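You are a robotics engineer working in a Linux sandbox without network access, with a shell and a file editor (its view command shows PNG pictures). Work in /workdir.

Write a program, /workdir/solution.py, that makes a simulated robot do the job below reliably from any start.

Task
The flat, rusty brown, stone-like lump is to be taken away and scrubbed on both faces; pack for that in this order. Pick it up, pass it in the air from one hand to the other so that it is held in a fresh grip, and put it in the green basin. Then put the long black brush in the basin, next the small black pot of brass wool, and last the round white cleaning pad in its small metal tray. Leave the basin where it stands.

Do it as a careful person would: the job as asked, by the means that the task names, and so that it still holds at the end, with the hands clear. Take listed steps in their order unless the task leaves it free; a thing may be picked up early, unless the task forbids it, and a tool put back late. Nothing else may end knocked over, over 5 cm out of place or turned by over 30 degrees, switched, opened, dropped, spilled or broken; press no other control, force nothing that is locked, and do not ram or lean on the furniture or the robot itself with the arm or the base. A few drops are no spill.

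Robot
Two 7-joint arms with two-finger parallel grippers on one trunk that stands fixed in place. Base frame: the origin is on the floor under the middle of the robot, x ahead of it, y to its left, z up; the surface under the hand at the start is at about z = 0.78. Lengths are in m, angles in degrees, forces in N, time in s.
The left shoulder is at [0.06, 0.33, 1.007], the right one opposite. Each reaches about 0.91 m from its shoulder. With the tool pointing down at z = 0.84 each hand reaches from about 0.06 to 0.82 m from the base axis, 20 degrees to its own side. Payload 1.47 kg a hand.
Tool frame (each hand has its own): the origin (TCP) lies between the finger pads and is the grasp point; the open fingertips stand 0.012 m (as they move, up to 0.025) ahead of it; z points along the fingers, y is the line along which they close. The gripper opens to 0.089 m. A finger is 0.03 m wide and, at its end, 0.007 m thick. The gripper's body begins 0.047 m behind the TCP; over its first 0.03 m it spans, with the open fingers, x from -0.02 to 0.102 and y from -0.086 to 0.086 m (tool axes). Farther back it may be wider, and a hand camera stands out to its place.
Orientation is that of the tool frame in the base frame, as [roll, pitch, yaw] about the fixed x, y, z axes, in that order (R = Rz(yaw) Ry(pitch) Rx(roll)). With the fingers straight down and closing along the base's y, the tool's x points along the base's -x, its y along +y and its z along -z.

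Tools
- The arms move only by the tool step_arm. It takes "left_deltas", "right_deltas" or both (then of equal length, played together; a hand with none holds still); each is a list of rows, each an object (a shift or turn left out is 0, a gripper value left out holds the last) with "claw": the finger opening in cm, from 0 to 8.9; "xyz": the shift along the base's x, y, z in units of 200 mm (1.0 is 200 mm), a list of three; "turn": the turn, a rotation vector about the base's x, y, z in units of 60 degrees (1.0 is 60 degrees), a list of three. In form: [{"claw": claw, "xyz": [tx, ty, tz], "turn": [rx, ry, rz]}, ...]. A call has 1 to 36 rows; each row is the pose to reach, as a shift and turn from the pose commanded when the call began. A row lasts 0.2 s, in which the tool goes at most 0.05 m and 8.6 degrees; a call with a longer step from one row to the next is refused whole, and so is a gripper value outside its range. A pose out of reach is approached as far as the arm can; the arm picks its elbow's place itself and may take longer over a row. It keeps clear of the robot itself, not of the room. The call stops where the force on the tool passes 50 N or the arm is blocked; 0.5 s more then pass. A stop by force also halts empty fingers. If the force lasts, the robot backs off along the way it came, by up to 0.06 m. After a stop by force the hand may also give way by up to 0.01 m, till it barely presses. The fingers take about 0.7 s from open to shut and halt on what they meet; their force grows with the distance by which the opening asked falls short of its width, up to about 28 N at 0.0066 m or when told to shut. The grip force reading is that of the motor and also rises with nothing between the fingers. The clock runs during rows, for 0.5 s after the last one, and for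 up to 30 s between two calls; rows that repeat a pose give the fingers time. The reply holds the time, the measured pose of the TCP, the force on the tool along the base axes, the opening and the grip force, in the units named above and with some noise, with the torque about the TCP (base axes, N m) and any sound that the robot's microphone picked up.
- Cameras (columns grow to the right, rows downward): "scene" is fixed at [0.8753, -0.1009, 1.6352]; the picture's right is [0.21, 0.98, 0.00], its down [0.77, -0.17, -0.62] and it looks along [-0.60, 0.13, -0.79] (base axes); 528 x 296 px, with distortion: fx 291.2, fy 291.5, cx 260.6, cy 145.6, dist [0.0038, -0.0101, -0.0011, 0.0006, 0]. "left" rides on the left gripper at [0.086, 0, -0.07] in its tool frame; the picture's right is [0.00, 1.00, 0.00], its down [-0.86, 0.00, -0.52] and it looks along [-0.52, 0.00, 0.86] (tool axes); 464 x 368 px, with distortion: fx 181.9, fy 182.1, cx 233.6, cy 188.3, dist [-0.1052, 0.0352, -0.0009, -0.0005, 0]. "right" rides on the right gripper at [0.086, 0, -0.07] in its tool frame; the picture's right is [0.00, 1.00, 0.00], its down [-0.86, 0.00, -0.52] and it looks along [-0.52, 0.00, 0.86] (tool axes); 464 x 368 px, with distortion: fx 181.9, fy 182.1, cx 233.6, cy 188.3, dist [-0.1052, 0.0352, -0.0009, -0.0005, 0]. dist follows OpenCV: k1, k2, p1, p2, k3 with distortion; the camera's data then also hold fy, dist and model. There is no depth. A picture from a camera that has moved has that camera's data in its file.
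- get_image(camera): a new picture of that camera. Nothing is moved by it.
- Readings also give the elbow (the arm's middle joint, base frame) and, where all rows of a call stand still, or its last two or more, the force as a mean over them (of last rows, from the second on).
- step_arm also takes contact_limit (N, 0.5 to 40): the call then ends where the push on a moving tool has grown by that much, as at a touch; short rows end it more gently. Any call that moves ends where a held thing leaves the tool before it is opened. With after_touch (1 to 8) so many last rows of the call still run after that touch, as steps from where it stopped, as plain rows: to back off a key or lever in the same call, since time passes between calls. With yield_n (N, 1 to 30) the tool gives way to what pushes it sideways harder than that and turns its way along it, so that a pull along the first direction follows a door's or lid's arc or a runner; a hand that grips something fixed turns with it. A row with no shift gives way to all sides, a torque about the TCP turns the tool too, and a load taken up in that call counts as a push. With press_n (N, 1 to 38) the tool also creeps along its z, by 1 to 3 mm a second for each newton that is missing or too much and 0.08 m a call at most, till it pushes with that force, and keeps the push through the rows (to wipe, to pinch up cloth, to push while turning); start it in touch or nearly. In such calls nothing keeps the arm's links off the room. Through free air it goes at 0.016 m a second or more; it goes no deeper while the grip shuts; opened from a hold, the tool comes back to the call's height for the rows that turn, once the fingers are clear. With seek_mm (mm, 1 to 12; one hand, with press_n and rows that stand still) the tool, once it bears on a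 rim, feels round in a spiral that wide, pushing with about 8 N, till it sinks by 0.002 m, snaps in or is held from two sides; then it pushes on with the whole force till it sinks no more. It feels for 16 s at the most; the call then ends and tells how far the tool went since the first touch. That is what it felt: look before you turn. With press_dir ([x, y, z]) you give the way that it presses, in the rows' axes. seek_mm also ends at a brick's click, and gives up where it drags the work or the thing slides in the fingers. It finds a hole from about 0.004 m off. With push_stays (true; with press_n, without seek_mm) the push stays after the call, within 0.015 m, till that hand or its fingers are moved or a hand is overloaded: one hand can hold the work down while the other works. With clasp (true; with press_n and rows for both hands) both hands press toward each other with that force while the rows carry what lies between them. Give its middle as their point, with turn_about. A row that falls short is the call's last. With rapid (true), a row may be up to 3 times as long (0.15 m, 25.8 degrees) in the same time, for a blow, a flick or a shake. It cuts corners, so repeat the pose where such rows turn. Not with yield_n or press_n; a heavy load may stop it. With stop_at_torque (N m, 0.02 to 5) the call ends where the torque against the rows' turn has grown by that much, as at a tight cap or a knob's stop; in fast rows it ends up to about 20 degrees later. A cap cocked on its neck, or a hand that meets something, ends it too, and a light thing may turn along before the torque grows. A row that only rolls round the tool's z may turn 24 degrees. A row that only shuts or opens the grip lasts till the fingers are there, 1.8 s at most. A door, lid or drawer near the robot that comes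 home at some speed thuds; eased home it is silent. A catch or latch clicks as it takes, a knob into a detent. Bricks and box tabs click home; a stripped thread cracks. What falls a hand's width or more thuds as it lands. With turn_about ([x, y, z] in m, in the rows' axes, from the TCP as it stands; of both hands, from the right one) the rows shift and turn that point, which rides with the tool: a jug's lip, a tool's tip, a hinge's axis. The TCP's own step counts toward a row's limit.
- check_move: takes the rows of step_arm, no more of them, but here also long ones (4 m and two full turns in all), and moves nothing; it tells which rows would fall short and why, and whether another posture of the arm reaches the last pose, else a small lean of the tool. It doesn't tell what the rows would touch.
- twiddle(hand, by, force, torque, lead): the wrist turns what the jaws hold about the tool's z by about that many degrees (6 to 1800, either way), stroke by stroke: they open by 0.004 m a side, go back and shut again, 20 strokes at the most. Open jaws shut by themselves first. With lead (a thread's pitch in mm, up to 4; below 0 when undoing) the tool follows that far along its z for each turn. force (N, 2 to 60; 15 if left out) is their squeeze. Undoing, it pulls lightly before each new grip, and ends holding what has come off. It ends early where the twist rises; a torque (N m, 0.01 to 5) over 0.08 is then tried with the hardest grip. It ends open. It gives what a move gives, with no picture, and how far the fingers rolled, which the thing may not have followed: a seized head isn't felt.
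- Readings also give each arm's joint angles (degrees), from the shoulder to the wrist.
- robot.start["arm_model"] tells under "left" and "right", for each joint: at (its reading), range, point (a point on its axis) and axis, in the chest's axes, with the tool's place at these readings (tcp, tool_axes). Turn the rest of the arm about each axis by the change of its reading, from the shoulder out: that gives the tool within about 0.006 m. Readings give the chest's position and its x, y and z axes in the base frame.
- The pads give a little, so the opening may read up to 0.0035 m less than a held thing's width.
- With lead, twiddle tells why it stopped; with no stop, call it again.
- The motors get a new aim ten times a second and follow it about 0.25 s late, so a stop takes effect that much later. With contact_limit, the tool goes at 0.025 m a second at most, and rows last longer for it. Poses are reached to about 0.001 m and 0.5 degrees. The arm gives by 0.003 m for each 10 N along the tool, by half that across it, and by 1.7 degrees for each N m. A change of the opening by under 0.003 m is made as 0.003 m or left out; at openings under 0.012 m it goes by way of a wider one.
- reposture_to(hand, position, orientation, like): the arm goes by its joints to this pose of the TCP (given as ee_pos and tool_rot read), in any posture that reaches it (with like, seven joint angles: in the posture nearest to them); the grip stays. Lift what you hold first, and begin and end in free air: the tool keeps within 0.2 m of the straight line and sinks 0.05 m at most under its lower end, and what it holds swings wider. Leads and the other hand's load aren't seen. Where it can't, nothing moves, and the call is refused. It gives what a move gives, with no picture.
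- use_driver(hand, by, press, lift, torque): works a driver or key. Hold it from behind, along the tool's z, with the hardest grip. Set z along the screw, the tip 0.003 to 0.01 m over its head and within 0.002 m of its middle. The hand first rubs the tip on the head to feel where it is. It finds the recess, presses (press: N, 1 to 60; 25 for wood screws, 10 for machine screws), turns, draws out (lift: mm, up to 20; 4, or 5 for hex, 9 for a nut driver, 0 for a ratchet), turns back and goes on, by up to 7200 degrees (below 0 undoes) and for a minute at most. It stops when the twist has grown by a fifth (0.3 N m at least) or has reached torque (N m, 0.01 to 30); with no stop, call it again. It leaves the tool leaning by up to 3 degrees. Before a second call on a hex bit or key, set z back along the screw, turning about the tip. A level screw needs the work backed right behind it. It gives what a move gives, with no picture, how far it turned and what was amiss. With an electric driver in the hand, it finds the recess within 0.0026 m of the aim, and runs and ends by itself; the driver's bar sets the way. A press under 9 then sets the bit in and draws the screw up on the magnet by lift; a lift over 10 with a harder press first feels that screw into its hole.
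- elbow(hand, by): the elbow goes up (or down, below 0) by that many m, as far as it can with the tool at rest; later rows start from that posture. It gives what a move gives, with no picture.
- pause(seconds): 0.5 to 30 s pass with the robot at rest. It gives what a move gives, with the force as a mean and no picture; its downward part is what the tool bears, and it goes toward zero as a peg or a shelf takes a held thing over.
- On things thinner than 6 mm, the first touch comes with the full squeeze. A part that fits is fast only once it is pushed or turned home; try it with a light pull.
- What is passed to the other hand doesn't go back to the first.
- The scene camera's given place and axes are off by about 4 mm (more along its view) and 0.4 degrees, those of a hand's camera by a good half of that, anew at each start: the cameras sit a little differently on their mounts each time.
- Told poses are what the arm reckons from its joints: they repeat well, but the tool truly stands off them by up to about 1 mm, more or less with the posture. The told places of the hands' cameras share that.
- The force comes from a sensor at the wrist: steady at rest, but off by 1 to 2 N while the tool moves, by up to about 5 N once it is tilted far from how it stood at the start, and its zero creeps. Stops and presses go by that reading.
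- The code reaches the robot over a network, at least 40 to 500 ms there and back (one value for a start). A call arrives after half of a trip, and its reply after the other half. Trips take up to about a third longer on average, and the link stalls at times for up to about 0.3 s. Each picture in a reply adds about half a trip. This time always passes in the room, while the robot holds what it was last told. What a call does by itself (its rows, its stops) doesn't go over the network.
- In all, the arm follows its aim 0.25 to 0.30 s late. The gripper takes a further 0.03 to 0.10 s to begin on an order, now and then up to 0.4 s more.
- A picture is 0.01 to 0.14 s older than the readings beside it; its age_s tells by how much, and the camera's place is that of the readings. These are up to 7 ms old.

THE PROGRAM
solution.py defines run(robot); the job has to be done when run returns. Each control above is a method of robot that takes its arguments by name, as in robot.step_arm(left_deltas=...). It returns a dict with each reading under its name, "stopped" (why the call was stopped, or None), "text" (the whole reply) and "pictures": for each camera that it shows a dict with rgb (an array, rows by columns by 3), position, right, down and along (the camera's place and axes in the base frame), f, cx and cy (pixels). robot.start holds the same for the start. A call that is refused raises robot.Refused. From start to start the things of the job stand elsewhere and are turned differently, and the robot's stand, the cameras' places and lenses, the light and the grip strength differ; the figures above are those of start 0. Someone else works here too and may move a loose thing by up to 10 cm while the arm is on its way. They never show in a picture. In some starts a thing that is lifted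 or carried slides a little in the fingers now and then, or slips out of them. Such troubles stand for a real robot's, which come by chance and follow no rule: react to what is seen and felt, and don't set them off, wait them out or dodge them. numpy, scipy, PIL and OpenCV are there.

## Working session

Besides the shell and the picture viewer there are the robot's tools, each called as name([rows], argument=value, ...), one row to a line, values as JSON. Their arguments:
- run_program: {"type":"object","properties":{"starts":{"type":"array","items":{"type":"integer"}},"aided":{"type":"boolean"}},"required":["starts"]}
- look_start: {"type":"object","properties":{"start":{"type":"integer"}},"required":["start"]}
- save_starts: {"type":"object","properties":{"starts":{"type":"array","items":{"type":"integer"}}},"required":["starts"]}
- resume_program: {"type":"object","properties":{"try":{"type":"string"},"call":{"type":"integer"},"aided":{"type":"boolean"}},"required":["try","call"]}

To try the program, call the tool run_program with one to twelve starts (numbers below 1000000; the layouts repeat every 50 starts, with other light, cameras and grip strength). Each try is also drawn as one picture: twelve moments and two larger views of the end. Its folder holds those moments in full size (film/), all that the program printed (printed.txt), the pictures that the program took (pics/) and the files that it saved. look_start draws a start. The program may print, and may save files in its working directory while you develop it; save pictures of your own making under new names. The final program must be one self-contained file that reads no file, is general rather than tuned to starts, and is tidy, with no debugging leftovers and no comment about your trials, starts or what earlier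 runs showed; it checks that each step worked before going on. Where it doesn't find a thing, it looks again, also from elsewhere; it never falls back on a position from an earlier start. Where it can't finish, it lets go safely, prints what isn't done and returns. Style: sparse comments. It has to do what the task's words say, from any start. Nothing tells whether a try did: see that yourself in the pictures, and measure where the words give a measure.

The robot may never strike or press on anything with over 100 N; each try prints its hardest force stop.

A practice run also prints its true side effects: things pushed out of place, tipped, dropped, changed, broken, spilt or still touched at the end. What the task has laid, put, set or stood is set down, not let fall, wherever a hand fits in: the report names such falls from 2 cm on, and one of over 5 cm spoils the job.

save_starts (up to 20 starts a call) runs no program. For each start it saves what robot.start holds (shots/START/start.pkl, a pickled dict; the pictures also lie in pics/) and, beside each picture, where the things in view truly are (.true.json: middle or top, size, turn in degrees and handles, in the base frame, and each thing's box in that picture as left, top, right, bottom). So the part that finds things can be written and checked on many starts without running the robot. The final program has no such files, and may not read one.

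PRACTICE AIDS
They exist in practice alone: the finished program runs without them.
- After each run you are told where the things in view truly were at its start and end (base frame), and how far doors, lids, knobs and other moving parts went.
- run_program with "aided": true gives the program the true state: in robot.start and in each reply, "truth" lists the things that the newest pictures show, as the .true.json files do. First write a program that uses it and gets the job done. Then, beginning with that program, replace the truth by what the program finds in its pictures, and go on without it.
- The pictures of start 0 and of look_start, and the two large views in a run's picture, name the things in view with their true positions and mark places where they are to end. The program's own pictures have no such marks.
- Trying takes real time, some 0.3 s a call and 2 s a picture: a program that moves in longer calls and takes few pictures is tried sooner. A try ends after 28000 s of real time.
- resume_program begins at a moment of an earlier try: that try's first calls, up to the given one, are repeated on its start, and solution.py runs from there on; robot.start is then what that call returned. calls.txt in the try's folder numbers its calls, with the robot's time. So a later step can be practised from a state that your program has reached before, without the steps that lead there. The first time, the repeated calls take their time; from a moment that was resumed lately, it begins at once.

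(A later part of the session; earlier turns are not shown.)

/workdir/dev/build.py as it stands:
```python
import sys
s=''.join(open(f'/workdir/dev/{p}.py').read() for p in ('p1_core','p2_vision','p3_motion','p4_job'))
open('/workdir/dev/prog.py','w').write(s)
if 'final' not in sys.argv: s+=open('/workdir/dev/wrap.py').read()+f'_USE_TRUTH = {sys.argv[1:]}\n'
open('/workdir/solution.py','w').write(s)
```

View /workdir/view/a.png

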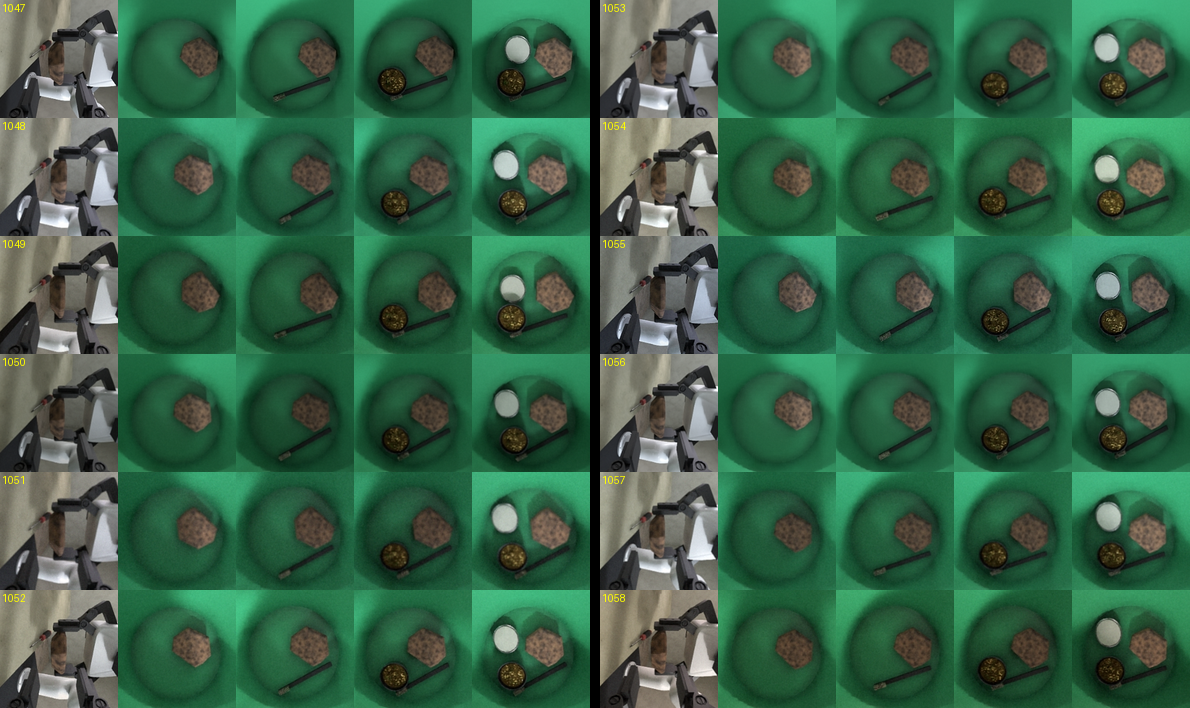

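run_program(starts=[1060,1061,1062,1063,1064,1065,1066,1067,1068,1069,1070,1071])

```text
start 1060: the program ran to its end; ended at 254 s after 110 calls; force stops 0; side effects: none; picture: runs/060_start1060/film.png
truly, at the start (base frame, m): rusty scrap iron lump middle [0.374, -0.065, 0.792], turned -87.0 degrees; basin top [0.34, 0.18, 0.784], turned 90.0 degrees; flux brush middle [0.62, 0.035, 0.789], turned 94.0 degrees; brass wool tip cleaner middle [0.54, 0.18, 0.795], turned 90.0 degrees; alcohol pad middle [0.625, 0.19, 0.787], turned 90.0 degrees; lid middle [0.52, -0.02, 0.798], turned 90.0 degrees; insulating tape middle [0.5, -0.115, 0.789], turned 90.0 degrees; rosin tin middle [0.52, -0.02, 0.79], turned 90.0 degrees; basin middle [0.34, 0.18, 0.833], turned 90.0 degrees; tube neck board middle [0.535, -0.231, 0.789], turned 90.0 degrees; solder reel middle [0.566, 0.078, 0.794], turned 70.0 degrees
truly, at the end (base frame, m): rusty scrap iron lump middle [0.343, 0.132, 0.796], turned -139.0 degrees; basin top [0.34, 0.18, 0.784], turned 90.0 degrees; flux brush middle [0.289, 0.189, 0.793], turned 82.0 degrees; brass wool tip cleaner middle [0.338, 0.228, 0.799], turned 73.0 degrees; alcohol pad middle [0.409, 0.191, 0.791], turned -18.0 degrees; cross screwdriver middle [0.23, -0.4, 0.795], turned 90.0 degrees; soldering station middle [0.544, 0.43, 0.83], turned 90.0 degrees; soldering station plug middle [0.52, 0.703, 0.88], turned 0.0 degrees; soldering station cord middle [0.514, 0.61, 0.794]; anode cap middle [0.545, -0.395, 0.787], turned 90.0 degrees; basin middle [0.34, 0.18, 0.833], turned 90.0 degrees; degaussing lead middle [0.599, -0.506, 0.8]; temperature dial middle [0.618, 0.448, 0.813], turned to 0.0 degrees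 (shut 0.0, open 270.0); soldering station switch middle [0.611, 0.394, 0.814], turned to -12.0 degrees (shut -12.0, open 12.0); soldering iron middle [0.573, 0.28, 0.825], turned -180.0 degrees; tube neck board middle [0.535, -0.231, 0.789], turned 90.0 degrees
truly, parts that move: temperature dial turns from 0 (shut) to 270 (open) degrees: 0 at the start, 0 to 0 on the way, 0 at the end; soldering station switch turns from -12 (shut) to 12 (open) degrees: -12 at the start, -12 to -12 on the way, -12 at the end
All four things are in the basin.

start 1061: the program ran to its end; ended at 323 s after 139 calls; force stops 0; side effects: none; picture: runs/060_start1061/film.png
truly, at the start (base frame, m): rusty scrap iron lump middle [0.428, -0.343, 0.792], turned 67.0 degrees; basin top [0.34, 0.13, 0.784], turned 90.0 degrees; flux brush middle [0.62, -0.015, 0.789], turned 94.0 degrees; brass wool tip cleaner middle [0.54, 0.13, 0.795], turned 90.0 degrees; alcohol pad middle [0.832, 0.157, 0.787], turned -54.0 degrees; basin middle [0.34, 0.13, 0.833], turned 90.0 degrees; insulating tape middle [0.5, -0.165, 0.789], turned 90.0 degrees; lid middle [0.52, -0.07, 0.798], turned 90.0 degrees; soldering iron middle [0.573, 0.23, 0.825], turned -180.0 degrees; rosin tin middle [0.52, -0.07, 0.79], turned 90.0 degrees; solder reel middle [0.566, 0.028, 0.794], turned 70.0 degrees; tube neck board middle [0.535, -0.281, 0.789], turned 90.0 degrees; soldering iron stand middle [0.58, 0.23, 0.807], turned 90.0 degrees
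truly, at the end (base frame, m): rusty scrap iron lump middle [0.341, 0.082, 0.796], turned 36.0 degrees; basin top [0.34, 0.13, 0.784], turned 90.0 degrees; flux brush middle [0.288, 0.138, 0.793], turned 84.0 degrees; brass wool tip cleaner middle [0.338, 0.18, 0.799], turned 74.0 degrees; alcohol pad middle [0.406, 0.142, 0.791], turned -57.0 degrees; cross screwdriver middle [0.23, -0.45, 0.795], turned 90.0 degrees; soldering station plug middle [0.52, 0.653, 0.88], turned 0.0 degrees; soldering station middle [0.544, 0.38, 0.83], turned 90.0 degrees; soldering station cord middle [0.514, 0.56, 0.794]; anode cap middle [0.545, -0.445, 0.787], turned 90.0 degrees; temperature dial middle [0.618, 0.398, 0.813], turned to 0.0 degrees (shut 0.0, open 270.0); tube neck board middle [0.535, -0.281, 0.789], turned 90.0 degrees; soldering station switch middle [0.611, 0.344, 0.814], turned to -12.0 degrees (shut -12.0, open 12.0); basin middle [0.34, 0.13, 0.833], turned 90.0 degrees
truly, parts that move: temperature dial turns from 0 (shut) to 270 (open) degrees: 0 at the start, 0 to 0 on the way, 0 at the end; soldering station switch turns from -12 (shut) to 12 (open) degrees: -12 at the start, -12 to -12 on the way, -12 at the end
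the rusty lump slipped from the right hand; fetching it again
All four things are in the basin.

start 1062: the program ran to its end; ended at 295 s after 127 calls; force stops 0; side effects: none; picture: runs/060_start1062/film.png
truly, at the start (base frame, m): rusty scrap iron lump middle [0.359, -0.138, 0.792], turned 159.0 degrees; basin top [0.34, 0.18, 0.784], turned 90.0 degrees; flux brush middle [0.62, 0.035, 0.789], turned 94.0 degrees; brass wool tip cleaner middle [0.54, 0.18, 0.795], turned 90.0 degrees; alcohol pad middle [0.625, 0.19, 0.787], turned 90.0 degrees; basin middle [0.34, 0.18, 0.833], turned 90.0 degrees; lid middle [0.52, -0.02, 0.798], turned 90.0 degrees; insulating tape middle [0.5, -0.115, 0.789], turned 90.0 degrees
truly, at the end (base frame, m): rusty scrap iron lump middle [0.342, 0.132, 0.796], turned 36.0 degrees; basin top [0.34, 0.18, 0.784], turned 90.0 degrees; flux brush middle [0.285, 0.19, 0.793], turned 81.0 degrees; brass wool tip cleaner middle [0.34, 0.23, 0.799], turned 51.0 degrees; alcohol pad middle [0.411, 0.193, 0.791], turned -18.0 degrees; cross screwdriver middle [0.23, -0.4, 0.795], turned 90.0 degrees; soldering station middle [0.544, 0.43, 0.83], turned 90.0 degrees; soldering station plug middle [0.52, 0.703, 0.88], turned 0.0 degrees; soldering station cord middle [0.514, 0.61, 0.794]; anode cap middle [0.545, -0.395, 0.787], turned 90.0 degrees; basin middle [0.34, 0.18, 0.833], turned 90.0 degrees; degaussing lead middle [0.599, -0.506, 0.8]; temperature dial middle [0.618, 0.448, 0.813], turned to 0.0 degrees (shut 0.0, open 270.0); soldering station switch middle [0.611, 0.394, 0.814], turned to -12.0 degrees (shut -12.0, open 12.0); soldering iron middle [0.573, 0.28, 0.825], turned -180.0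 degrees; tube neck board middle [0.535, -0.231, 0.789], turned 90.0 degrees
truly, parts that move: temperature dial turns from 0 (shut) to 270 (open) degrees: 0 at the start, 0 to 0 on the way, 0 at the end; soldering station switch turns from -12 (shut) to 12 (open) degrees: -12 at the start, -12 to -12 on the way, -12 at the end
the rusty lump slipped from the right hand; fetching it again
All four things are in the basin.

start 1063: the program ran to its end; ended at 268 s after 114 calls; force stops 0; side effects: none; picture: runs/060_start1063/film.png
truly, at the start (base frame, m): rusty scrap iron lump middle [0.394, -0.311, 0.792], turned -145.0 degrees; basin top [0.34, 0.13, 0.784], turned 90.0 degrees; flux brush middle [0.657, -0.11, 0.789], turned -174.0 degrees; brass wool tip cleaner middle [0.54, 0.13, 0.795], turned 90.0 degrees; alcohol pad middle [0.636, 0.128, 0.787], turned 9.0 degrees; basin middle [0.34, 0.13, 0.833], turned 90.0 degrees; soldering iron middle [0.573, 0.23, 0.825], turned -180.0 degrees; solder reel middle [0.566, 0.028, 0.794], turned 70.0 degrees; soldering station middle [0.544, 0.38, 0.83], turned 90.0 degrees; soldering iron stand middle [0.58, 0.23, 0.807], turned 90.0 degrees; insulating tape middle [0.5, -0.165, 0.789], turned 90.0 degrees; lid middle [0.52, -0.07, 0.798], turned 90.0 degrees; rosin tin middle [0.52, -0.07, 0.79], turned 90.0 degrees; tube neck board middle [0.535, -0.281, 0.789], turned 90.0 degrees
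truly, at the end (base frame, m): rusty scrap iron lump middle [0.343, 0.076, 0.796], turned 26.0 degrees; basin top [0.34, 0.13, 0.784], turned 90.0 degrees; flux brush middle [0.296, 0.155, 0.793], turned -121.0 degrees; brass wool tip cleaner middle [0.354, 0.17, 0.799], turned 65.0 degrees; alcohol pad middle [0.414, 0.129, 0.791], turned -147.0 degrees; cross screwdriver middle [0.23, -0.45, 0.795], turned 90.0 degrees; soldering station plug middle [0.52, 0.653, 0.88], turned 0.0 degrees; soldering station middle [0.544, 0.38, 0.83], turned 90.0 degrees; soldering station cord middle [0.514, 0.56, 0.794]; anode cap middle [0.545, -0.445, 0.787], turned 90.0 degrees; degaussing lead middle [0.599, -0.556, 0.8]; tube screw middle [0.571, -0.682, 0.837], turned 99.0 degrees; temperature dial middle [0.618, 0.398, 0.813], turned to 0.0 degrees (shut 0.0, open 270.0); tube neck board middle [0.535, -0.281, 0.789], turned 90.0 degrees; soldering station switch middle [0.611, 0.344, 0.814], turned to -12.0 degrees (shut -12.0, open 12.0); basin middle [0.34, 0.13, 0.833], turned 90.0 degrees
truly, parts that move: temperature dial turns from 0 (shut) to 270 (open) degrees: 0 at the start, 0 to 0 on the way, 0 at the end; soldering station switch turns from -12 (shut) to 12 (open) degrees: -12 at the start, -12 to -12 on the way, -12 at the end; lighter lever slides from 0 (shut) to 3 (open) mm: -0 at the start, -0 to -0 on the way, -0 at the end
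All four things are in the basin.

start 1064: the program ran to its end; ended at 283 s after 127 calls; force stops 0; side effects: none; picture: runs/060_start1064/film.png
truly, at the start (base frame, m): rusty scrap iron lump middle [0.295, -0.17, 0.792], turned -28.0 degrees; basin top [0.34, 0.13, 0.784], turned 90.0 degrees; flux brush middle [0.62, -0.015, 0.789], turned 94.0 degrees; brass wool tip cleaner middle [0.54, 0.13, 0.795], turned 90.0 degrees; alcohol pad middle [0.624, 0.123, 0.787], turned 24.0 degrees; basin middle [0.34, 0.13, 0.833], turned 90.0 degrees; lid middle [0.52, -0.07, 0.798], turned 90.0 degrees; insulating tape middle [0.5, -0.165, 0.789], turned 90.0 degrees; rosin tin middle [0.52, -0.07, 0.79], turned 90.0 degrees; soldering iron middle [0.573, 0.23, 0.825], turned -180.0 degrees; soldering station middle [0.544, 0.38, 0.83], turned 90.0 degrees; solder reel middle [0.566, 0.028, 0.794], turned 70.0 degrees; tube neck board middle [0.535, -0.281, 0.789], turned 90.0 degrees; soldering iron stand middle [0.58, 0.23, 0.807], turned 90.0 degrees
truly, at the end (base frame, m): rusty scrap iron lump middle [0.343, 0.077, 0.796], turned -142.0 degrees; basin top [0.34, 0.13, 0.784], turned 90.0 degrees; flux brush middle [0.289, 0.134, 0.793], turned 85.0 degrees; brass wool tip cleaner middle [0.338, 0.179, 0.799], turned 78.0 degrees; alcohol pad middle [0.405, 0.142, 0.791], turned -122.0 degrees; cross screwdriver middle [0.23, -0.45, 0.795], turned 90.0 degrees; soldering station middle [0.544, 0.38, 0.83], turned 90.0 degrees; soldering station cord middle [0.514, 0.56, 0.794]; anode cap middle [0.545, -0.445, 0.787], turned 90.0 degrees; degaussing lead middle [0.599, -0.556, 0.8]; tube neck board middle [0.535, -0.281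, 0.789], turned 90.0 degrees; basin middle [0.34, 0.13, 0.833], turned 90.0 degrees
truly, parts that move: soldering station switch turns from -12 (shut) to 12 (open) degrees: -12 at the start, -12 to -12 on the way, -12 at the end; temperature dial turns from 0 (shut) to 270 (open) degrees: 0 at the start, 0 to 0 on the way, 0 at the end
the pot of brass wool slipped from the left hand; fetching it again
All four things are in the basin.

start 1065: the program ran to its end; ended at 262 s after 110 calls; force stops 0; side effects: none; picture: runs/060_start1065/film.png
truly, at the start (base frame, m): rusty scrap iron lump middle [0.234, -0.221, 0.792], turned 132.0 degrees; basin top [0.34, 0.13, 0.784], turned 90.0 degrees; flux brush middle [0.62, -0.015, 0.789], turned 94.0 degrees; brass wool tip cleaner middle [0.54, 0.13, 0.795], turned 90.0 degrees; alcohol pad middle [0.635, 0.138, 0.787], turned -121.0 degrees; basin middle [0.34, 0.13, 0.833], turned 90.0 degrees; lid middle [0.52, -0.07, 0.798], turned 90.0 degrees; insulating tape middle [0.5, -0.165, 0.789], turned 90.0 degrees; rosin tin middle [0.52, -0.07, 0.79], turned 90.0 degrees; soldering iron middle [0.573, 0.23, 0.825], turned -180.0 degrees; soldering station middle [0.544, 0.38, 0.83], turned 90.0 degrees; solder reel middle [0.566, 0.027, 0.794], turned 70.0 degrees; soldering iron stand middle [0.58, 0.23, 0.807], turned 90.0 degrees; tube neck board middle [0.535, -0.281, 0.789], turned 90.0 degrees
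truly, at the end (base frame, m): rusty scrap iron lump middle [0.338, 0.083, 0.796], turned 37.0 degrees; basin top [0.34, 0.13, 0.784], turned 90.0 degrees; flux brush middle [0.285, 0.134, 0.793], turned 84.0 degrees; brass wool tip cleaner middle [0.338, 0.18, 0.799], turned 71.0 degrees; alcohol pad middle [0.405, 0.143, 0.791], turned 120.0 degrees; cross screwdriver middle [0.23, -0.45, 0.795], turned 90.0 degrees; soldering station plug middle [0.52, 0.653, 0.88], turned 0.0 degrees; soldering station middle [0.544, 0.38, 0.83], turned 90.0 degrees; soldering station cord middle [0.514, 0.56, 0.794]; anode cap middle [0.545, -0.445, 0.787], turned 90.0 degrees; degaussing lead middle [0.599, -0.556, 0.8]; temperature dial middle [0.619, 0.398, 0.813], turned to 0.0 degrees (shut 0.0, open 270.0); tube neck board middle [0.535, -0.281, 0.789], turned 90.0 degrees; soldering station switch middle [0.611, 0.344, 0.814], turned to -12.0 degrees (shut -12.0, open 12.0); basin middle [0.34, 0.13, 0.833], turned 90.0 degrees
truly, parts that move: temperature dial turns from 0 (shut) to 270 (open) degrees: 0 at the start, 0 to 0 on the way, 0 at the end; soldering station switch turns from -12 (shut) to 12 (open) degrees: -12 at the start, -12 to -12 on the way, -12 at the end
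All four things are in the basin.

start 1066: the program ran to its end; ended at 429 s after 186 calls; force stops 0; side effects: none; picture: runs/060_start1066/film.png
truly, at the start (base frame, m): rusty scrap iron lump middle [0.292, -0.182, 0.792], turned -120.0 degrees; basin top [0.34, 0.18, 0.784], turned 90.0 degrees; flux brush middle [0.62, 0.035, 0.789], turned 94.0 degrees; brass wool tip cleaner middle [0.54, 0.18, 0.795], turned 90.0 degrees; alcohol pad middle [0.65, 0.174, 0.787], turned 128.0 degrees; basin middle [0.34, 0.18, 0.833], turned 90.0 degrees; insulating tape middle [0.5, -0.115, 0.789], turned 90.0 degrees; lid middle [0.52, -0.02, 0.798], turned 90.0 degrees; rosin tin middle [0.52, -0.02, 0.79], turned 90.0 degrees; tube neck board middle [0.535, -0.231, 0.789], turned 90.0 degrees; soldering iron middle [0.573, 0.28, 0.825], turned -180.0 degrees; solder reel middle [0.566, 0.077, 0.794], turned 70.0 degrees; soldering iron stand middle [0.58, 0.28, 0.807], turned 90.0 degrees; soldering station middle [0.544, 0.43, 0.83], turned 90.0 degrees
truly, at the end (base frame, m): rusty scrap iron lump middle [0.339, 0.123, 0.796], turned 34.0 degrees; basin top [0.34, 0.18, 0.784], turned 90.0 degrees; flux brush middle [0.29, 0.189, 0.793], turned 82.0 degrees; brass wool tip cleaner middle [0.34, 0.229, 0.799], turned 77.0 degrees; alcohol pad middle [0.412, 0.194, 0.791], turned -22.0 degrees; cross screwdriver middle [0.23, -0.4, 0.795], turned 90.0 degrees; soldering station middle [0.544, 0.43, 0.83], turned 90.0 degrees; soldering station plug middle [0.52, 0.703, 0.88], turned 0.0 degrees; soldering station cord middle [0.514, 0.61, 0.794]; anode cap middle [0.545, -0.395, 0.787], turned 90.0 degrees; basin middle [0.34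, 0.18, 0.833], turned 90.0 degrees; temperature dial middle [0.619, 0.448, 0.813], turned to 0.0 degrees (shut 0.0, open 270.0); soldering station switch middle [0.611, 0.394, 0.814], turned to -12.0 degrees (shut -12.0, open 12.0); soldering iron middle [0.573, 0.28, 0.825], turned -180.0 degrees; tube neck board middle [0.535, -0.231, 0.789], turned 90.0 degrees
truly, parts that move: temperature dial turns from 0 (shut) to 270 (open) degrees: 0 at the start, 0 to 0 on the way, 0 at the end; soldering station switch turns from -12 (shut) to 12 (open) degrees: -12 at the start, -12 to -12 on the way, -12 at the end
the rusty lump slipped from the right hand; fetching it again
the rusty lump slipped from the right hand; fetching it again
the rusty lump slipped from the right hand; fetching it again
the rusty lump slipped from the right hand; fetching it again
All four things are in the basin.

start 1067: the program ran to its end; ended at 270 s after 112 calls; force stops 0; side effects: none; picture: runs/060_start1067/film.png
truly, at the start (base frame, m): rusty scrap iron lump middle [0.279, -0.125, 0.792], turned 28.0 degrees; basin top [0.34, 0.13, 0.784], turned 90.0 degrees; flux brush middle [0.62, -0.015, 0.789], turned 94.0 degrees; brass wool tip cleaner middle [0.54, 0.13, 0.795], turned 90.0 degrees; alcohol pad middle [0.617, 0.123, 0.787], turned -81.0 degrees; basin middle [0.34, 0.13, 0.833], turned 90.0 degrees; soldering station middle [0.544, 0.38, 0.83], turned 90.0 degrees; soldering iron middle [0.573, 0.23, 0.825], turned -180.0 degrees; soldering iron stand middle [0.58, 0.23, 0.807], turned 90.0 degrees; lid middle [0.52, -0.07, 0.798], turned 90.0 degrees; soldering station switch middle [0.611, 0.344, 0.814], turned to -12.0 degrees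 (shut -12.0, open 12.0); insulating tape middle [0.5, -0.165, 0.789], turned 90.0 degrees; rosin tin middle [0.52, -0.07, 0.79], turned 90.0 degrees; temperature dial middle [0.619, 0.398, 0.813], turned to 0.0 degrees (shut 0.0, open 270.0); solder reel middle [0.566, 0.027, 0.794], turned 70.0 degrees; tube neck board middle [0.535, -0.281, 0.789], turned 90.0 degrees
truly, at the end (base frame, m): rusty scrap iron lump middle [0.338, 0.083, 0.796], turned -26.0 degrees; basin top [0.34, 0.13, 0.784], turned 90.0 degrees; flux brush middle [0.291, 0.141, 0.793], turned 75.0 degrees; brass wool tip cleaner middle [0.351, 0.183, 0.799], turned 44.0 degrees; alcohol pad middle [0.41, 0.13, 0.791], turned 124.0 degrees; cross screwdriver middle [0.23, -0.45, 0.795], turned 90.0 degrees; soldering station plug middle [0.52, 0.653, 0.88], turned 0.0 degrees; soldering station middle [0.544, 0.38, 0.83], turned 90.0 degrees; soldering station cord middle [0.514, 0.56, 0.794]; anode cap middle [0.545, -0.445, 0.787], turned 90.0 degrees; temperature dial middle [0.619, 0.398, 0.813], turned to 0.0 degrees (shut 0.0, open 270.0); tube neck board middle [0.535, -0.281, 0.789], turned 90.0 degrees; soldering station switch middle [0.611, 0.344, 0.814], turned to -12.0 degrees (shut -12.0, open 12.0); basin middle [0.34, 0.13, 0.833], turned 90.0 degrees
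truly, parts that move: soldering station switch turns from -12 (shut) to 12 (open) degrees: -12 at the start, -12 to -12 on the way, -12 at the end; temperature dial turns from 0 (shut) to 270 (open) degrees: 0 at the start, 0 to 0 on the way, 0 at the end; lighter lever slides from 0 (shut) to 3 (open) mm: -0 at the start, -0 to -0 on the way, -0 at the end
All four things are in the basin.

start 1068: the program ran to its end; ended at 274 s after 112 calls; force stops 0; side effects: none; picture: runs/060_start1068/film.png
truly, at the start (base frame, m): rusty scrap iron lump middle [0.383, -0.316, 0.792], turned 177.0 degrees; basin top [0.34, 0.13, 0.784], turned 90.0 degrees; flux brush middle [0.62, -0.015, 0.789], turned 94.0 degrees; brass wool tip cleaner middle [0.549, 0.14, 0.795], turned -176.0 degrees; alcohol pad middle [0.649, 0.135, 0.787], turned -128.0 degrees; basin middle [0.34, 0.13, 0.833], turned 90.0 degrees; lid middle [0.52, -0.07, 0.798], turned 90.0 degrees; insulating tape middle [0.5, -0.165, 0.789], turned 90.0 degrees; soldering iron middle [0.573, 0.23, 0.825], turned -180.0 degrees; rosin tin middle [0.52, -0.07, 0.79], turned 90.0 degrees; solder reel middle [0.566, 0.027, 0.794], turned 70.0 degrees; soldering iron stand middle [0.58, 0.23, 0.807], turned 90.0 degrees; soldering station middle [0.544, 0.38, 0.83], turned 90.0 degrees; tube neck board middle [0.535, -0.281, 0.789], turned 90.0 degrees; soldering station switch middle [0.611, 0.344, 0.814], turned to -12.0 degrees (shut -12.0, open 12.0)
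truly, at the end (base frame, m): rusty scrap iron lump middle [0.342, 0.076, 0.796], turned 33.0 degrees; basin top [0.34, 0.13, 0.784], turned 90.0 degrees; flux brush middle [0.288, 0.133, 0.793], turned 85.0 degrees; brass wool tip cleaner middle [0.341, 0.177, 0.799], turned 173.0 degrees; alcohol pad middle [0.408, 0.14, 0.791], turned 66.0 degrees; cross screwdriver middle [0.23, -0.45, 0.795], turned 90.0 degrees; soldering station plug middle [0.52, 0.653, 0.88], turned 0.0 degrees; soldering station middle [0.544, 0.38, 0.83], turned 90.0 degrees; soldering station cord middle [0.514, 0.56, 0.794]; anode cap middle [0.545, -0.445, 0.787], turned 90.0 degrees; degaussing lead middle [0.599, -0.556, 0.8]; tube screw middle [0.57, -0.682, 0.837], turned 99.0 degrees; temperature dial middle [0.619, 0.398, 0.813], turned to 0.0 degrees (shut 0.0, open 270.0); tube neck board middle [0.535, -0.281, 0.789], turned 90.0 degrees; soldering station switch middle [0.611, 0.344, 0.814], turned to -12.0 degrees (shut -12.0, open 12.0); basin middle [0.34, 0.13, 0.833], turned 90.0 degrees
truly, parts that move: soldering station switch turns from -12 (shut) to 12 (open) degrees: -12 at the start, -12 to -12 on the way, -12 at the end; temperature dial turns from 0 (shut) to 270 (open) degrees: 0 at the start, 0 to 0 on the way, 0 at the end
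All four things are in the basin.

start 1069: the program ran to its end; ended at 291 s after 114 calls; force stops 0; side effects: none; picture: runs/060_start1069/film.png
truly, at the start (base frame, m): rusty scrap iron lump middle [0.287, -0.169, 0.792], turned -171.0 degrees; basin top [0.39, 0.18, 0.784], turned 90.0 degrees; flux brush middle [0.67, 0.035, 0.789], turned 94.0 degrees; brass wool tip cleaner middle [0.621, 0.189, 0.795], turned -106.0 degrees; alcohol pad middle [0.913, 0.188, 0.787], turned 13.0 degrees; basin middle [0.39, 0.18, 0.833], turned 90.0 degrees; insulating tape middle [0.55, -0.115, 0.789], turned 90.0 degrees; lid middle [0.57, -0.02, 0.798], turned 90.0 degrees; tube neck board middle [0.585, -0.231, 0.789], turned 90.0 degrees; rosin tin middle [0.57, -0.02, 0.79], turned 90.0 degrees
truly, at the end (base frame, m): rusty scrap iron lump middle [0.394, 0.108, 0.796], turned 29.0 degrees; basin top [0.392, 0.156, 0.784], turned 89.0 degrees; flux brush middle [0.339, 0.164, 0.793], turned 85.0 degrees; brass wool tip cleaner middle [0.392, 0.208, 0.799], turned 170.0 degrees; alcohol pad middle [0.911, 0.19, 0.787], turned 16.0 degrees; cross screwdriver middle [0.28, -0.4, 0.795], turned 90.0 degrees; soldering station middle [0.594, 0.43, 0.83], turned 90.0 degrees; soldering station plug middle [0.57, 0.703, 0.88], turned 0.0 degrees; soldering station cord middle [0.564, 0.61, 0.794]; anode cap middle [0.595, -0.395, 0.787], turned 90.0 degrees; basin middle [0.392, 0.156, 0.833], turned 89.0 degrees
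truly, parts that move: temperature dial turns from 0 (shut) to 270 (open) degrees: 0 at the start, 0 to 0 on the way, 0 at the end; lighter lever slides from 0 (shut) to 3 (open) mm: -0 at the start, -0 to -0 on the way, -0 at the end
Stopped: the left hand could not get to [0.42, -0.22, 0.94]. Left undone: cleaning pad.

start 1070: the program ran to its end; ended at 355 s after 135 calls; force stops 0; side effects: none; picture: runs/060_start1070/film.png
truly, at the start (base frame, m): rusty scrap iron lump middle [0.258, -0.075, 0.792], turned 159.0 degrees; basin top [0.34, 0.18, 0.784], turned 90.0 degrees; flux brush middle [0.632, 0.02, 0.789], turned 89.0 degrees; brass wool tip cleaner middle [0.54, 0.18, 0.795], turned 90.0 degrees; alcohol pad middle [0.659, 0.184, 0.787], turned -111.0 degrees; basin middle [0.34, 0.18, 0.833], turned 90.0 degrees; lid middle [0.52, -0.02, 0.798], turned 90.0 degrees; insulating tape middle [0.5, -0.115, 0.789], turned 90.0 degrees; rosin tin middle [0.52, -0.02, 0.79], turned 90.0 degrees; soldering iron middle [0.573, 0.28, 0.825], turned -180.0 degrees
truly, at the end (base frame, m): rusty scrap iron lump middle [0.341, 0.126, 0.796], turned 32.0 degrees; basin top [0.34, 0.18, 0.784], turned 90.0 degrees; flux brush middle [0.288, 0.188, 0.793], turned 81.0 degrees; brass wool tip cleaner middle [0.339, 0.229, 0.799], turned 51.0 degrees; alcohol pad middle [0.41, 0.192, 0.791], turned 122.0 degrees; cross screwdriver middle [0.23, -0.4, 0.795], turned 90.0 degrees; soldering station middle [0.544, 0.43, 0.83], turned 90.0 degrees; soldering station plug middle [0.52, 0.703, 0.88], turned 0.0 degrees; soldering station cord middle [0.514, 0.61, 0.794]; anode cap middle [0.545, -0.395, 0.787], turned 90.0 degrees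; basin middle [0.34, 0.18, 0.833], turned 90.0 degrees; temperature dial middle [0.618, 0.448, 0.813], turned to 0.0 degrees (shut 0.0, open 270.0); soldering station switch middle [0.611, 0.394, 0.814], turned to -12.0 degrees (shut -12.0, open 12.0); soldering iron middle [0.573, 0.28, 0.825], turned -180.0 degrees; tube neck board middle [0.535, -0.231, 0.789], turned 90.0 degrees
truly, parts that move: temperature dial turns from 0 (shut) to 270 (open) degrees: 0 at the start, 0 to 0 on the way, 0 at the end; soldering station switch turns from -12 (shut) to 12 (open) degrees: -12 at the start, -12 to -12 on the way, -12 at the end; lighter lever slides from 0 (shut) to 3 (open) mm: -0 at the start, -0 to -0 on the way, -0 at the end
the rusty lump slipped from the right hand; fetching it again
All four things are in the basin.

start 1071: the program ran to its end; ended at 276 s after 111 calls; force stops 0; side effects: none; picture: runs/060_start1071/film.png
truly, at the start (base frame, m): rusty scrap iron lump middle [0.245, -0.288, 0.792], turned 86.0 degrees; basin top [0.34, 0.13, 0.784], turned 90.0 degrees; flux brush middle [0.62, -0.015, 0.789], turned 94.0 degrees; brass wool tip cleaner middle [0.54, 0.13, 0.795], turned 90.0 degrees; alcohol pad middle [0.625, 0.14, 0.787], turned 90.0 degrees; basin middle [0.34, 0.13, 0.833], turned 90.0 degrees; lid middle [0.52, -0.07, 0.798], turned 90.0 degrees; insulating tape middle [0.5, -0.165, 0.789], turned 90.0 degrees; rosin tin middle [0.52, -0.07, 0.79], turned 90.0 degrees; solder reel middle [0.566, 0.028, 0.794], turned 70.0 degrees; soldering iron middle [0.573, 0.23, 0.825], turned -180.0 degrees; tube neck board middle [0.535, -0.281, 0.789], turned 90.0 degrees; soldering station middle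 [0.544, 0.38, 0.83], turned 90.0 degrees; soldering iron stand middle [0.58, 0.23, 0.807], turned 90.0 degrees; soldering station switch middle [0.611, 0.344, 0.814], turned to -12.0 degrees (shut -12.0, open 12.0); thick cable offcut middle [0.678, -0.142, 0.784]
truly, at the end (base frame, m): rusty scrap iron lump middle [0.343, 0.077, 0.796], turned 31.0 degrees; basin top [0.34, 0.13, 0.784], turned 90.0 degrees; flux brush middle [0.289, 0.133, 0.793], turned 84.0 degrees; brass wool tip cleaner middle [0.339, 0.179, 0.799], turned 44.0 degrees; alcohol pad middle [0.41, 0.143, 0.791], turned -25.0 degrees; cross screwdriver middle [0.23, -0.45, 0.795], turned 90.0 degrees; soldering station plug middle [0.52, 0.653, 0.88], turned 0.0 degrees; soldering station middle [0.544, 0.38, 0.83], turned 90.0 degrees; soldering station cord middle [0.514, 0.56, 0.794]; anode cap middle [0.545, -0.445, 0.787], turned 90.0 degrees; degaussing lead middle [0.599, -0.556, 0.8]; tube screw middle [0.571, -0.682, 0.837], turned 99.0 degrees; temperature dial middle [0.618, 0.398, 0.813], turned to 0.0 degrees (shut 0.0, open 270.0); tube neck board middle [0.535, -0.281, 0.789], turned 90.0 degrees; soldering station switch middle [0.611, 0.344, 0.814], turned to -12.0 degrees (shut -12.0, open 12.0); basin middle [0.34, 0.13, 0.833], turned 90.0 degrees
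truly, parts that move: soldering station switch turns from -12 (shut) to 12 (open) degrees: -12 at the start, -12 to -12 on the way, -12 at the end; temperature dial turns from 0 (shut) to 270 (open) degrees: 0 at the start, 0 to 0 on the way, 0 at the end
All four things are in the basin.
```

```bash
cd /workdir/runs/060_start1069; ls; cat calls.txt | cut -c1-220 | sed -n '30,120p'
```

```text
calls.txt
film
film.png
pics
printed.txt
solution.py
30 77.2 s step_arm
31 78.5 s step_arm
32 80.6 s step_arm
33 84.8 s step_arm
34 86.8 s step_arm
35 90.6 s step_arm
36 91.0 s get_image
37 93.0 s step_arm
38 98.7 s step_arm
39 103.9 s step_arm
40 108.2 s step_arm
41 110.1 s step_arm
42 112.2 s step_arm
43 116.4 s step_arm
44 116.7 s get_image
45 120.1 s step_arm
46 121.5 s step_arm
47 121.8 s get_image
48 127.7 s step_arm
49 128.0 s get_image
50 130.4 s step_arm
51 132.3 s step_arm
52 137.6 s step_arm
53 137.9 s get_image
54 140.4 s step_arm
55 144.1 s step_arm
56 145.4 s step_arm
57 146.5 s step_arm
58 148.2 s step_arm
59 150.2 s step_arm
60 153.2 s step_arm
61 159.0 s step_arm
62 159.3 s get_image
63 161.6 s step_arm
64 168.8 s step_arm
65 173.2 s step_arm
66 174.6 s step_arm
67 176.9 s step_arm
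68 181.1 s step_arm
69 181.4 s get_image
70 182.0 s get_image
71 186.5 s step_arm
72 186.8 s get_image
73 188.9 s step_arm
74 190.8 s step_arm
75 195.8 s step_arm
76 196.3 s get_image
77 198.5 s step_arm
78 202.4 s step_arm
79 204.3 s step_arm
80 205.3 s step_arm
81 208.1 s step_arm
82 214.4 s step_arm
83 214.8 s get_image
84 216.9 s step_arm
85 221.6 s step_arm
86 226.0 s step_arm
87 227.3 s step_arm
88 229.6 s step_arm
89 231.9 s step_arm
90 232.2 s get_image
91 232.8 s get_image
92 237.8 s step_arm
93 238.1 s get_image
94 240.3 s step_arm
95 242.2 s step_arm
96 248.2 s step_arm
97 248.6 s get_image
98 250.8 s step_arm
99 254.4 s step_arm
100 256.2 s step_arm
101 257.3 s step_arm
102 259.5 s step_arm
103 262.0 s step_arm
104 262.4 s get_image
105 265.5 s step_arm
106 266.8 s step_arm
107 269.3 s step_arm
108 274.4 s step_arm
109 279.1 s step_arm
110 280.4 s step_arm
111 282.6 s step_arm
112 284.8 s step_arm
113 289.9 s step_arm
114 291.0 s step_arm
```

View /workdir/runs/060_start1069/film.png

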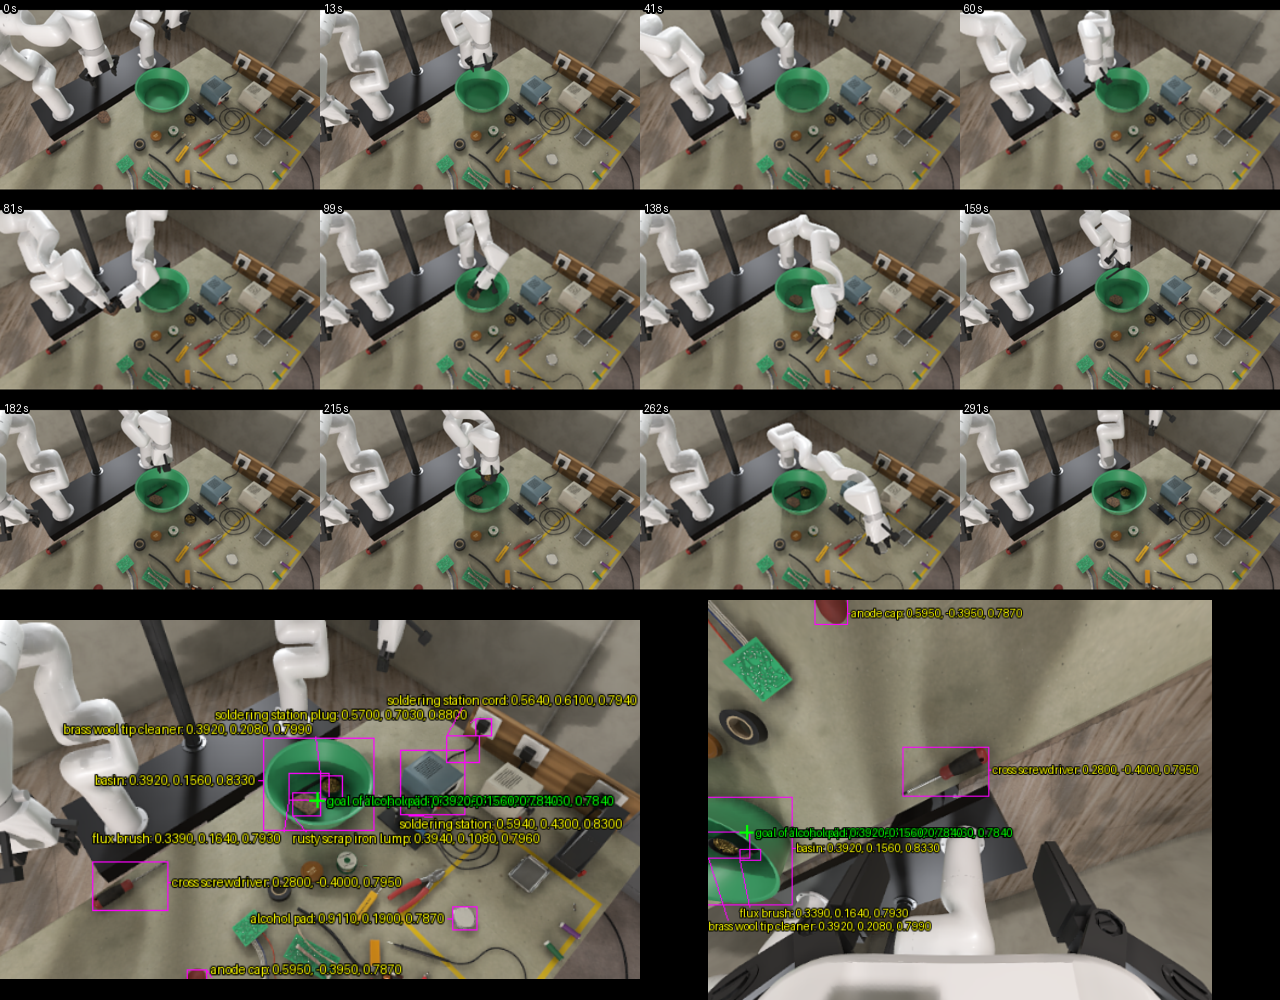

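```bash
cd /workdir/dev; cat wrap.py
```

```text
# ================= development wrapper =================
import sys as _sys, pickle as _pickle, traceback as _tb, time as _time
_run = run
_WAS = {}; _REC = []; _TRUTH = {}; _LAST = {}
_NAMES = {'Lump': 'rusty scrap iron lump', 'Brush': 'flux brush', 'Pot': 'brass wool tip cleaner', 'Pad': 'alcohol pad'}
def _r(x, n=3): return np.round(np.asarray(x, float), n).tolist()
class _Proxy:
    def __init__(s, robot): s.r = robot; s.start = robot.start; s.Refused = robot.Refused; s.n = 0; s.t = 0
    def __getattr__(s, name):
        def call(**k):
            s.n += 1
            r = getattr(s.r, name)(**k)
            s.t = r.get('time', s.t)
            _LAST['now'] = {t['name']: t for t in r.get('truth', []) if 'centre' in t}
            for n, t in _LAST['now'].items():
                old = _WAS.get(n); _WAS[n] = t; job = _LAST.get('job')
                held = job and job.to_do and n == _NAMES[type(job.to_do[0]).__name__] and (job.left.load or job.right.load)
                d = old and np.linalg.norm(np.array(t['centre']) - old['centre'])
                if old and d > 0.006 and n != 'insulation offcut' and not held and not _WAS.get(('held', n)): print(f'  MOVED call {s.n} {n} {old["centre"]} -> {t["centre"]} d {d:.3f} yaw {old.get("yaw")} -> {t.get("yaw")} tilt {t.get("tilt")}')
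                _WAS['held', n] = bool(held)
            job = _LAST.get('job')
            if job and job.to_do:
                t = _LAST['now'].get(_NAMES[type(job.to_do[0]).__name__])
                for h in (job.left, job.right):
                    if not h.load: _WAS.pop(h.side, None)
                    elif t and h.side + '_ee_pos' in r:
                        ax = Rotation.from_euler('xyz', r[h.side+'_tool_rot'], degrees=True).as_matrix()
                        now = (np.array(t['centre']) - r[h.side+'_ee_pos']) @ ax * 1000
                        old = _WAS.get(h.side); _WAS[h.side] = now, t['tilt'], s.t
                        if old and np.linalg.norm(now - old[0]) > 2.2 and not k.get('contact_limit') and 'claw' not in str(k):
                            print(f'  SLID call {s.n} t {old[2]:.0f}-{s.t:.0f} {h.side} {job.to_do[0].name} {_r(old[0],0)} -> {_r(now,0)} tilt {old[1]} -> {t["tilt"]} z {t["centre"][2]} w {r[h.side+"_gripper_width"]} {(r.get("stopped") or "")[:90]}')
            if name == 'get_image':
                _LAST['pic'] = r['pictures'][k['camera']]; _LAST['cam'] = k['camera']
                _LAST['truth'] = {t['name']: t for t in r.get('truth', []) if 'centre' in t}
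                _TRUTH.update(_LAST['truth'])
            return r
        return call
def _wrap(cls, name, after=None, before=None):
    f = getattr(cls, name)
    def g(*a, **k):
        if before: before(*a, **k)
        r = f(*a, **k)
        if after: after(r, *a, **k)
        return r
    setattr(cls, name, g)
def _caller(skip=()):
    return [f.name for f in _tb.extract_stack() if f.name not in ('g', '_caller', '_seen', '<lambda>', 'look', 'scene', 'look_down')][-1]
def _seen(view, obj, *a, **k):
    view.id = len(_REC); view.truth = _LAST['truth']; job = _LAST['job']
    _REC.append(dict(view=dict(view.__dict__, rgb=view.rgb.astype('u1'), clear=view.clear.astype('u1')), cam=_LAST['cam'], by=_caller(), thing=type(job.to_do[0]).__name__ if job.to_do else None,
                     known=dict(_TRUTH), left=job.left.pose, right=job.right.pose, widths=(job.left.width, job.right.width), basin=job.basin, call=job.robot.n))
    print(f'  pic {view.id} {_LAST["cam"]} {_REC[-1]["by"]} call {job.robot.n}')
def _moved(r, h, goal, touch=None):
    R = h.job.reading; e = h.pose - goal; x = ''
    t = h.job.to_do and _LAST.get('now', {}).get(_NAMES[type(h.job.to_do[0]).__name__])
    if t and np.linalg.norm(t['centre']-h.pose[:3]) < 0.1: x = f"IN {_r(in_tool(np.array(t['centre']), h.pose)*1000,0)} tilt {t['tilt']} yaw {wrap(t['yaw']-h.pose[5]):.0f}"
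    print(f'  [{h.job.robot.n} {R["time"]:.0f}s] {h.side[0]} {_r(goal[:3])} {_r(goal[3:],0)} {"T" if touch else ""} err {_r(e[:3]*1000,1)} {np.abs(e[3:]).max():.1f} w {h.width} q {_r(R[h.side+"_joint angles"],0)} F {R[h.side+"_contact_force"]} {x} {(r or "")[:(170 if "blocked" in (r or "") else 70)]}')
def _found(r, thing, view, near, half, least):
    t = view.truth.get(_NAMES[type(thing).__name__])
    for f in r[:3]:
        print(f'  find {thing.name} pic {view.id} score {f.score:.2f} {_r(f.xy)} ang {f.angle:.0f} roll {f.roll}', t and f'ERR {_r((f.xy-t["centre"][:2])*1000,1)} yaw {wrap(f.angle-t["yaw"]):.1f} tilt {t["tilt"]}')
    if not r: print(f'  find {thing.name} pic {view.id} none', t and t['centre'])
def _true_find(thing, view, near, half):
    t = view.truth.get(_NAMES[type(thing).__name__])
    if not t or np.abs(np.array(t['centre'][:2]) - near).max() > half: return []
    return [Find(1.0, np.array(t['centre'][:2]), t['yaw'] if isinstance(thing, Brush) else 0.0)]
def run(robot):
    out = _sys.stdout; _sys.stdout = open('log.txt', 'w'); t0 = _time.process_time()
    for cls in (Lump, Brush, Pot, Pad):
        if cls.__name__ in _USE_TRUTH: cls.find = _true_find
    _wrap(Thing, 'search', _found)
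    _wrap(Job, '__init__', lambda r, job, robot: (_LAST.update(job=job), print('offsets', _r(job.left.mount.offset()*1000,1), _r(job.right.mount.offset()*1000,1), 'tints', _r(job.left.tint), _r(job.right.tint), _r(job.scene_tint))))
    _wrap(Hand, 'look', _seen); _wrap(Job, 'scene', _seen); _wrap(Hand, 'glide', _moved)
    _wrap(Hand, 'squeeze', lambda r, h: print('  squeeze', h.side, h.width, h.job.reading[h.side+'_gripper_force'], h.job.reading[h.side+'_contact_force']))
    _wrap(Hand, 'unfold', lambda r, h: print('  unfold', h.side, _r(h.pose), h.job.reading[h.side+'_joint angles']))
    _wrap(Job, 'plan_grip', lambda r, *a: print('  grip', r and (r.hand.side, _r(r.pose[:3]), _r(r.pose[3:],0), r.aside is not None and ('ASIDE', _r(r.aside)))))
    _wrap(Job, 'plan_place', lambda r, job, *a: print('  place', _r(r.pose[:3]), _r(r.pose[3:],0), 'rel', _r(r.xy-job.basin), 'room', _r(r.room)))
    _wrap(Job, 'basin_gained', lambda r, job, th, before: print('  gained', r, round((job.contents & ~ndimage.binary_dilation(before, iterations=2)).sum()*0.04, 1)))
    _wrap(Job, 'follow_basin', lambda r, job: print('  follow', r))
    _wrap(Job, 'study_basin', lambda r, job, *a: print('  basin', _r(job.basin), 'basin' in _TRUTH and _r((job.basin-_TRUTH['basin']['centre'][:2])*1000,1), 'taken cm2', job.contents.sum()*0.04))
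    _wrap(Hand, 'slip_out', lambda r, h: _moved(h.job.reading['stopped'], h, h.pose))
    def held(r, lump, views, centre, axes, tool):
        t = views[-1].truth.get(_NAMES['Lump'])
        print('  held: shift', _r((r[0]-centre)@tool*1000,1), 'turn', _r(Rotation.from_matrix(r[1]@axes.T).as_rotvec(degrees=True)@tool,1), 'agree %.2f' % r[2], t and ('ERR', _r((r[0]-t['centre'])@tool*1000,1), t['tilt'], round(np.degrees(np.arccos(r[1][2,2])))))
    _wrap(Lump, 'fit_held', held)
    def reviewed(r, b, load, view, pose):
        t = view.truth.get(_NAMES['Brush'])
        print('  review: swing', load.swing, 'middle', _r(load.body.mean(axis=0)*1000,0), t and ('TRUE', _r(in_tool(np.array(t['centre']), pose)*1000,0), t['tilt']))
    _wrap(Brush, 'review', reviewed)
    for name in ('pack', 'pick', 'close_on', 'pass_over', 'put_in_basin', 'bring_nearer', 'slide_clear', 'put_back', 'give_up'):
        _wrap(Job, name, before=lambda job, *a, name=name: print(name.upper(), job.to_do and job.to_do[0].name))
    try: _run(_Proxy(robot))
    except Exception: _tb.print_exc(file=_sys.stdout)
    finally:
        _pickle.dump(_REC, open('rec.pkl', 'wb')); print('cpu %.0f s' % (_time.process_time()-t0), 'pics', len(_REC), 'calls', _LAST['job'].robot.n)
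        _sys.stdout.close(); _sys.stdout = out
        L = open('log.txt').read().splitlines()
        print('\n'.join(l[:200] for l in L[1:] if l[0] != ' ' and not l.split()[0].isupper())[-600:])
```

```bash
cd /workdir/dev; python build.py
```

```text
(no output)
```

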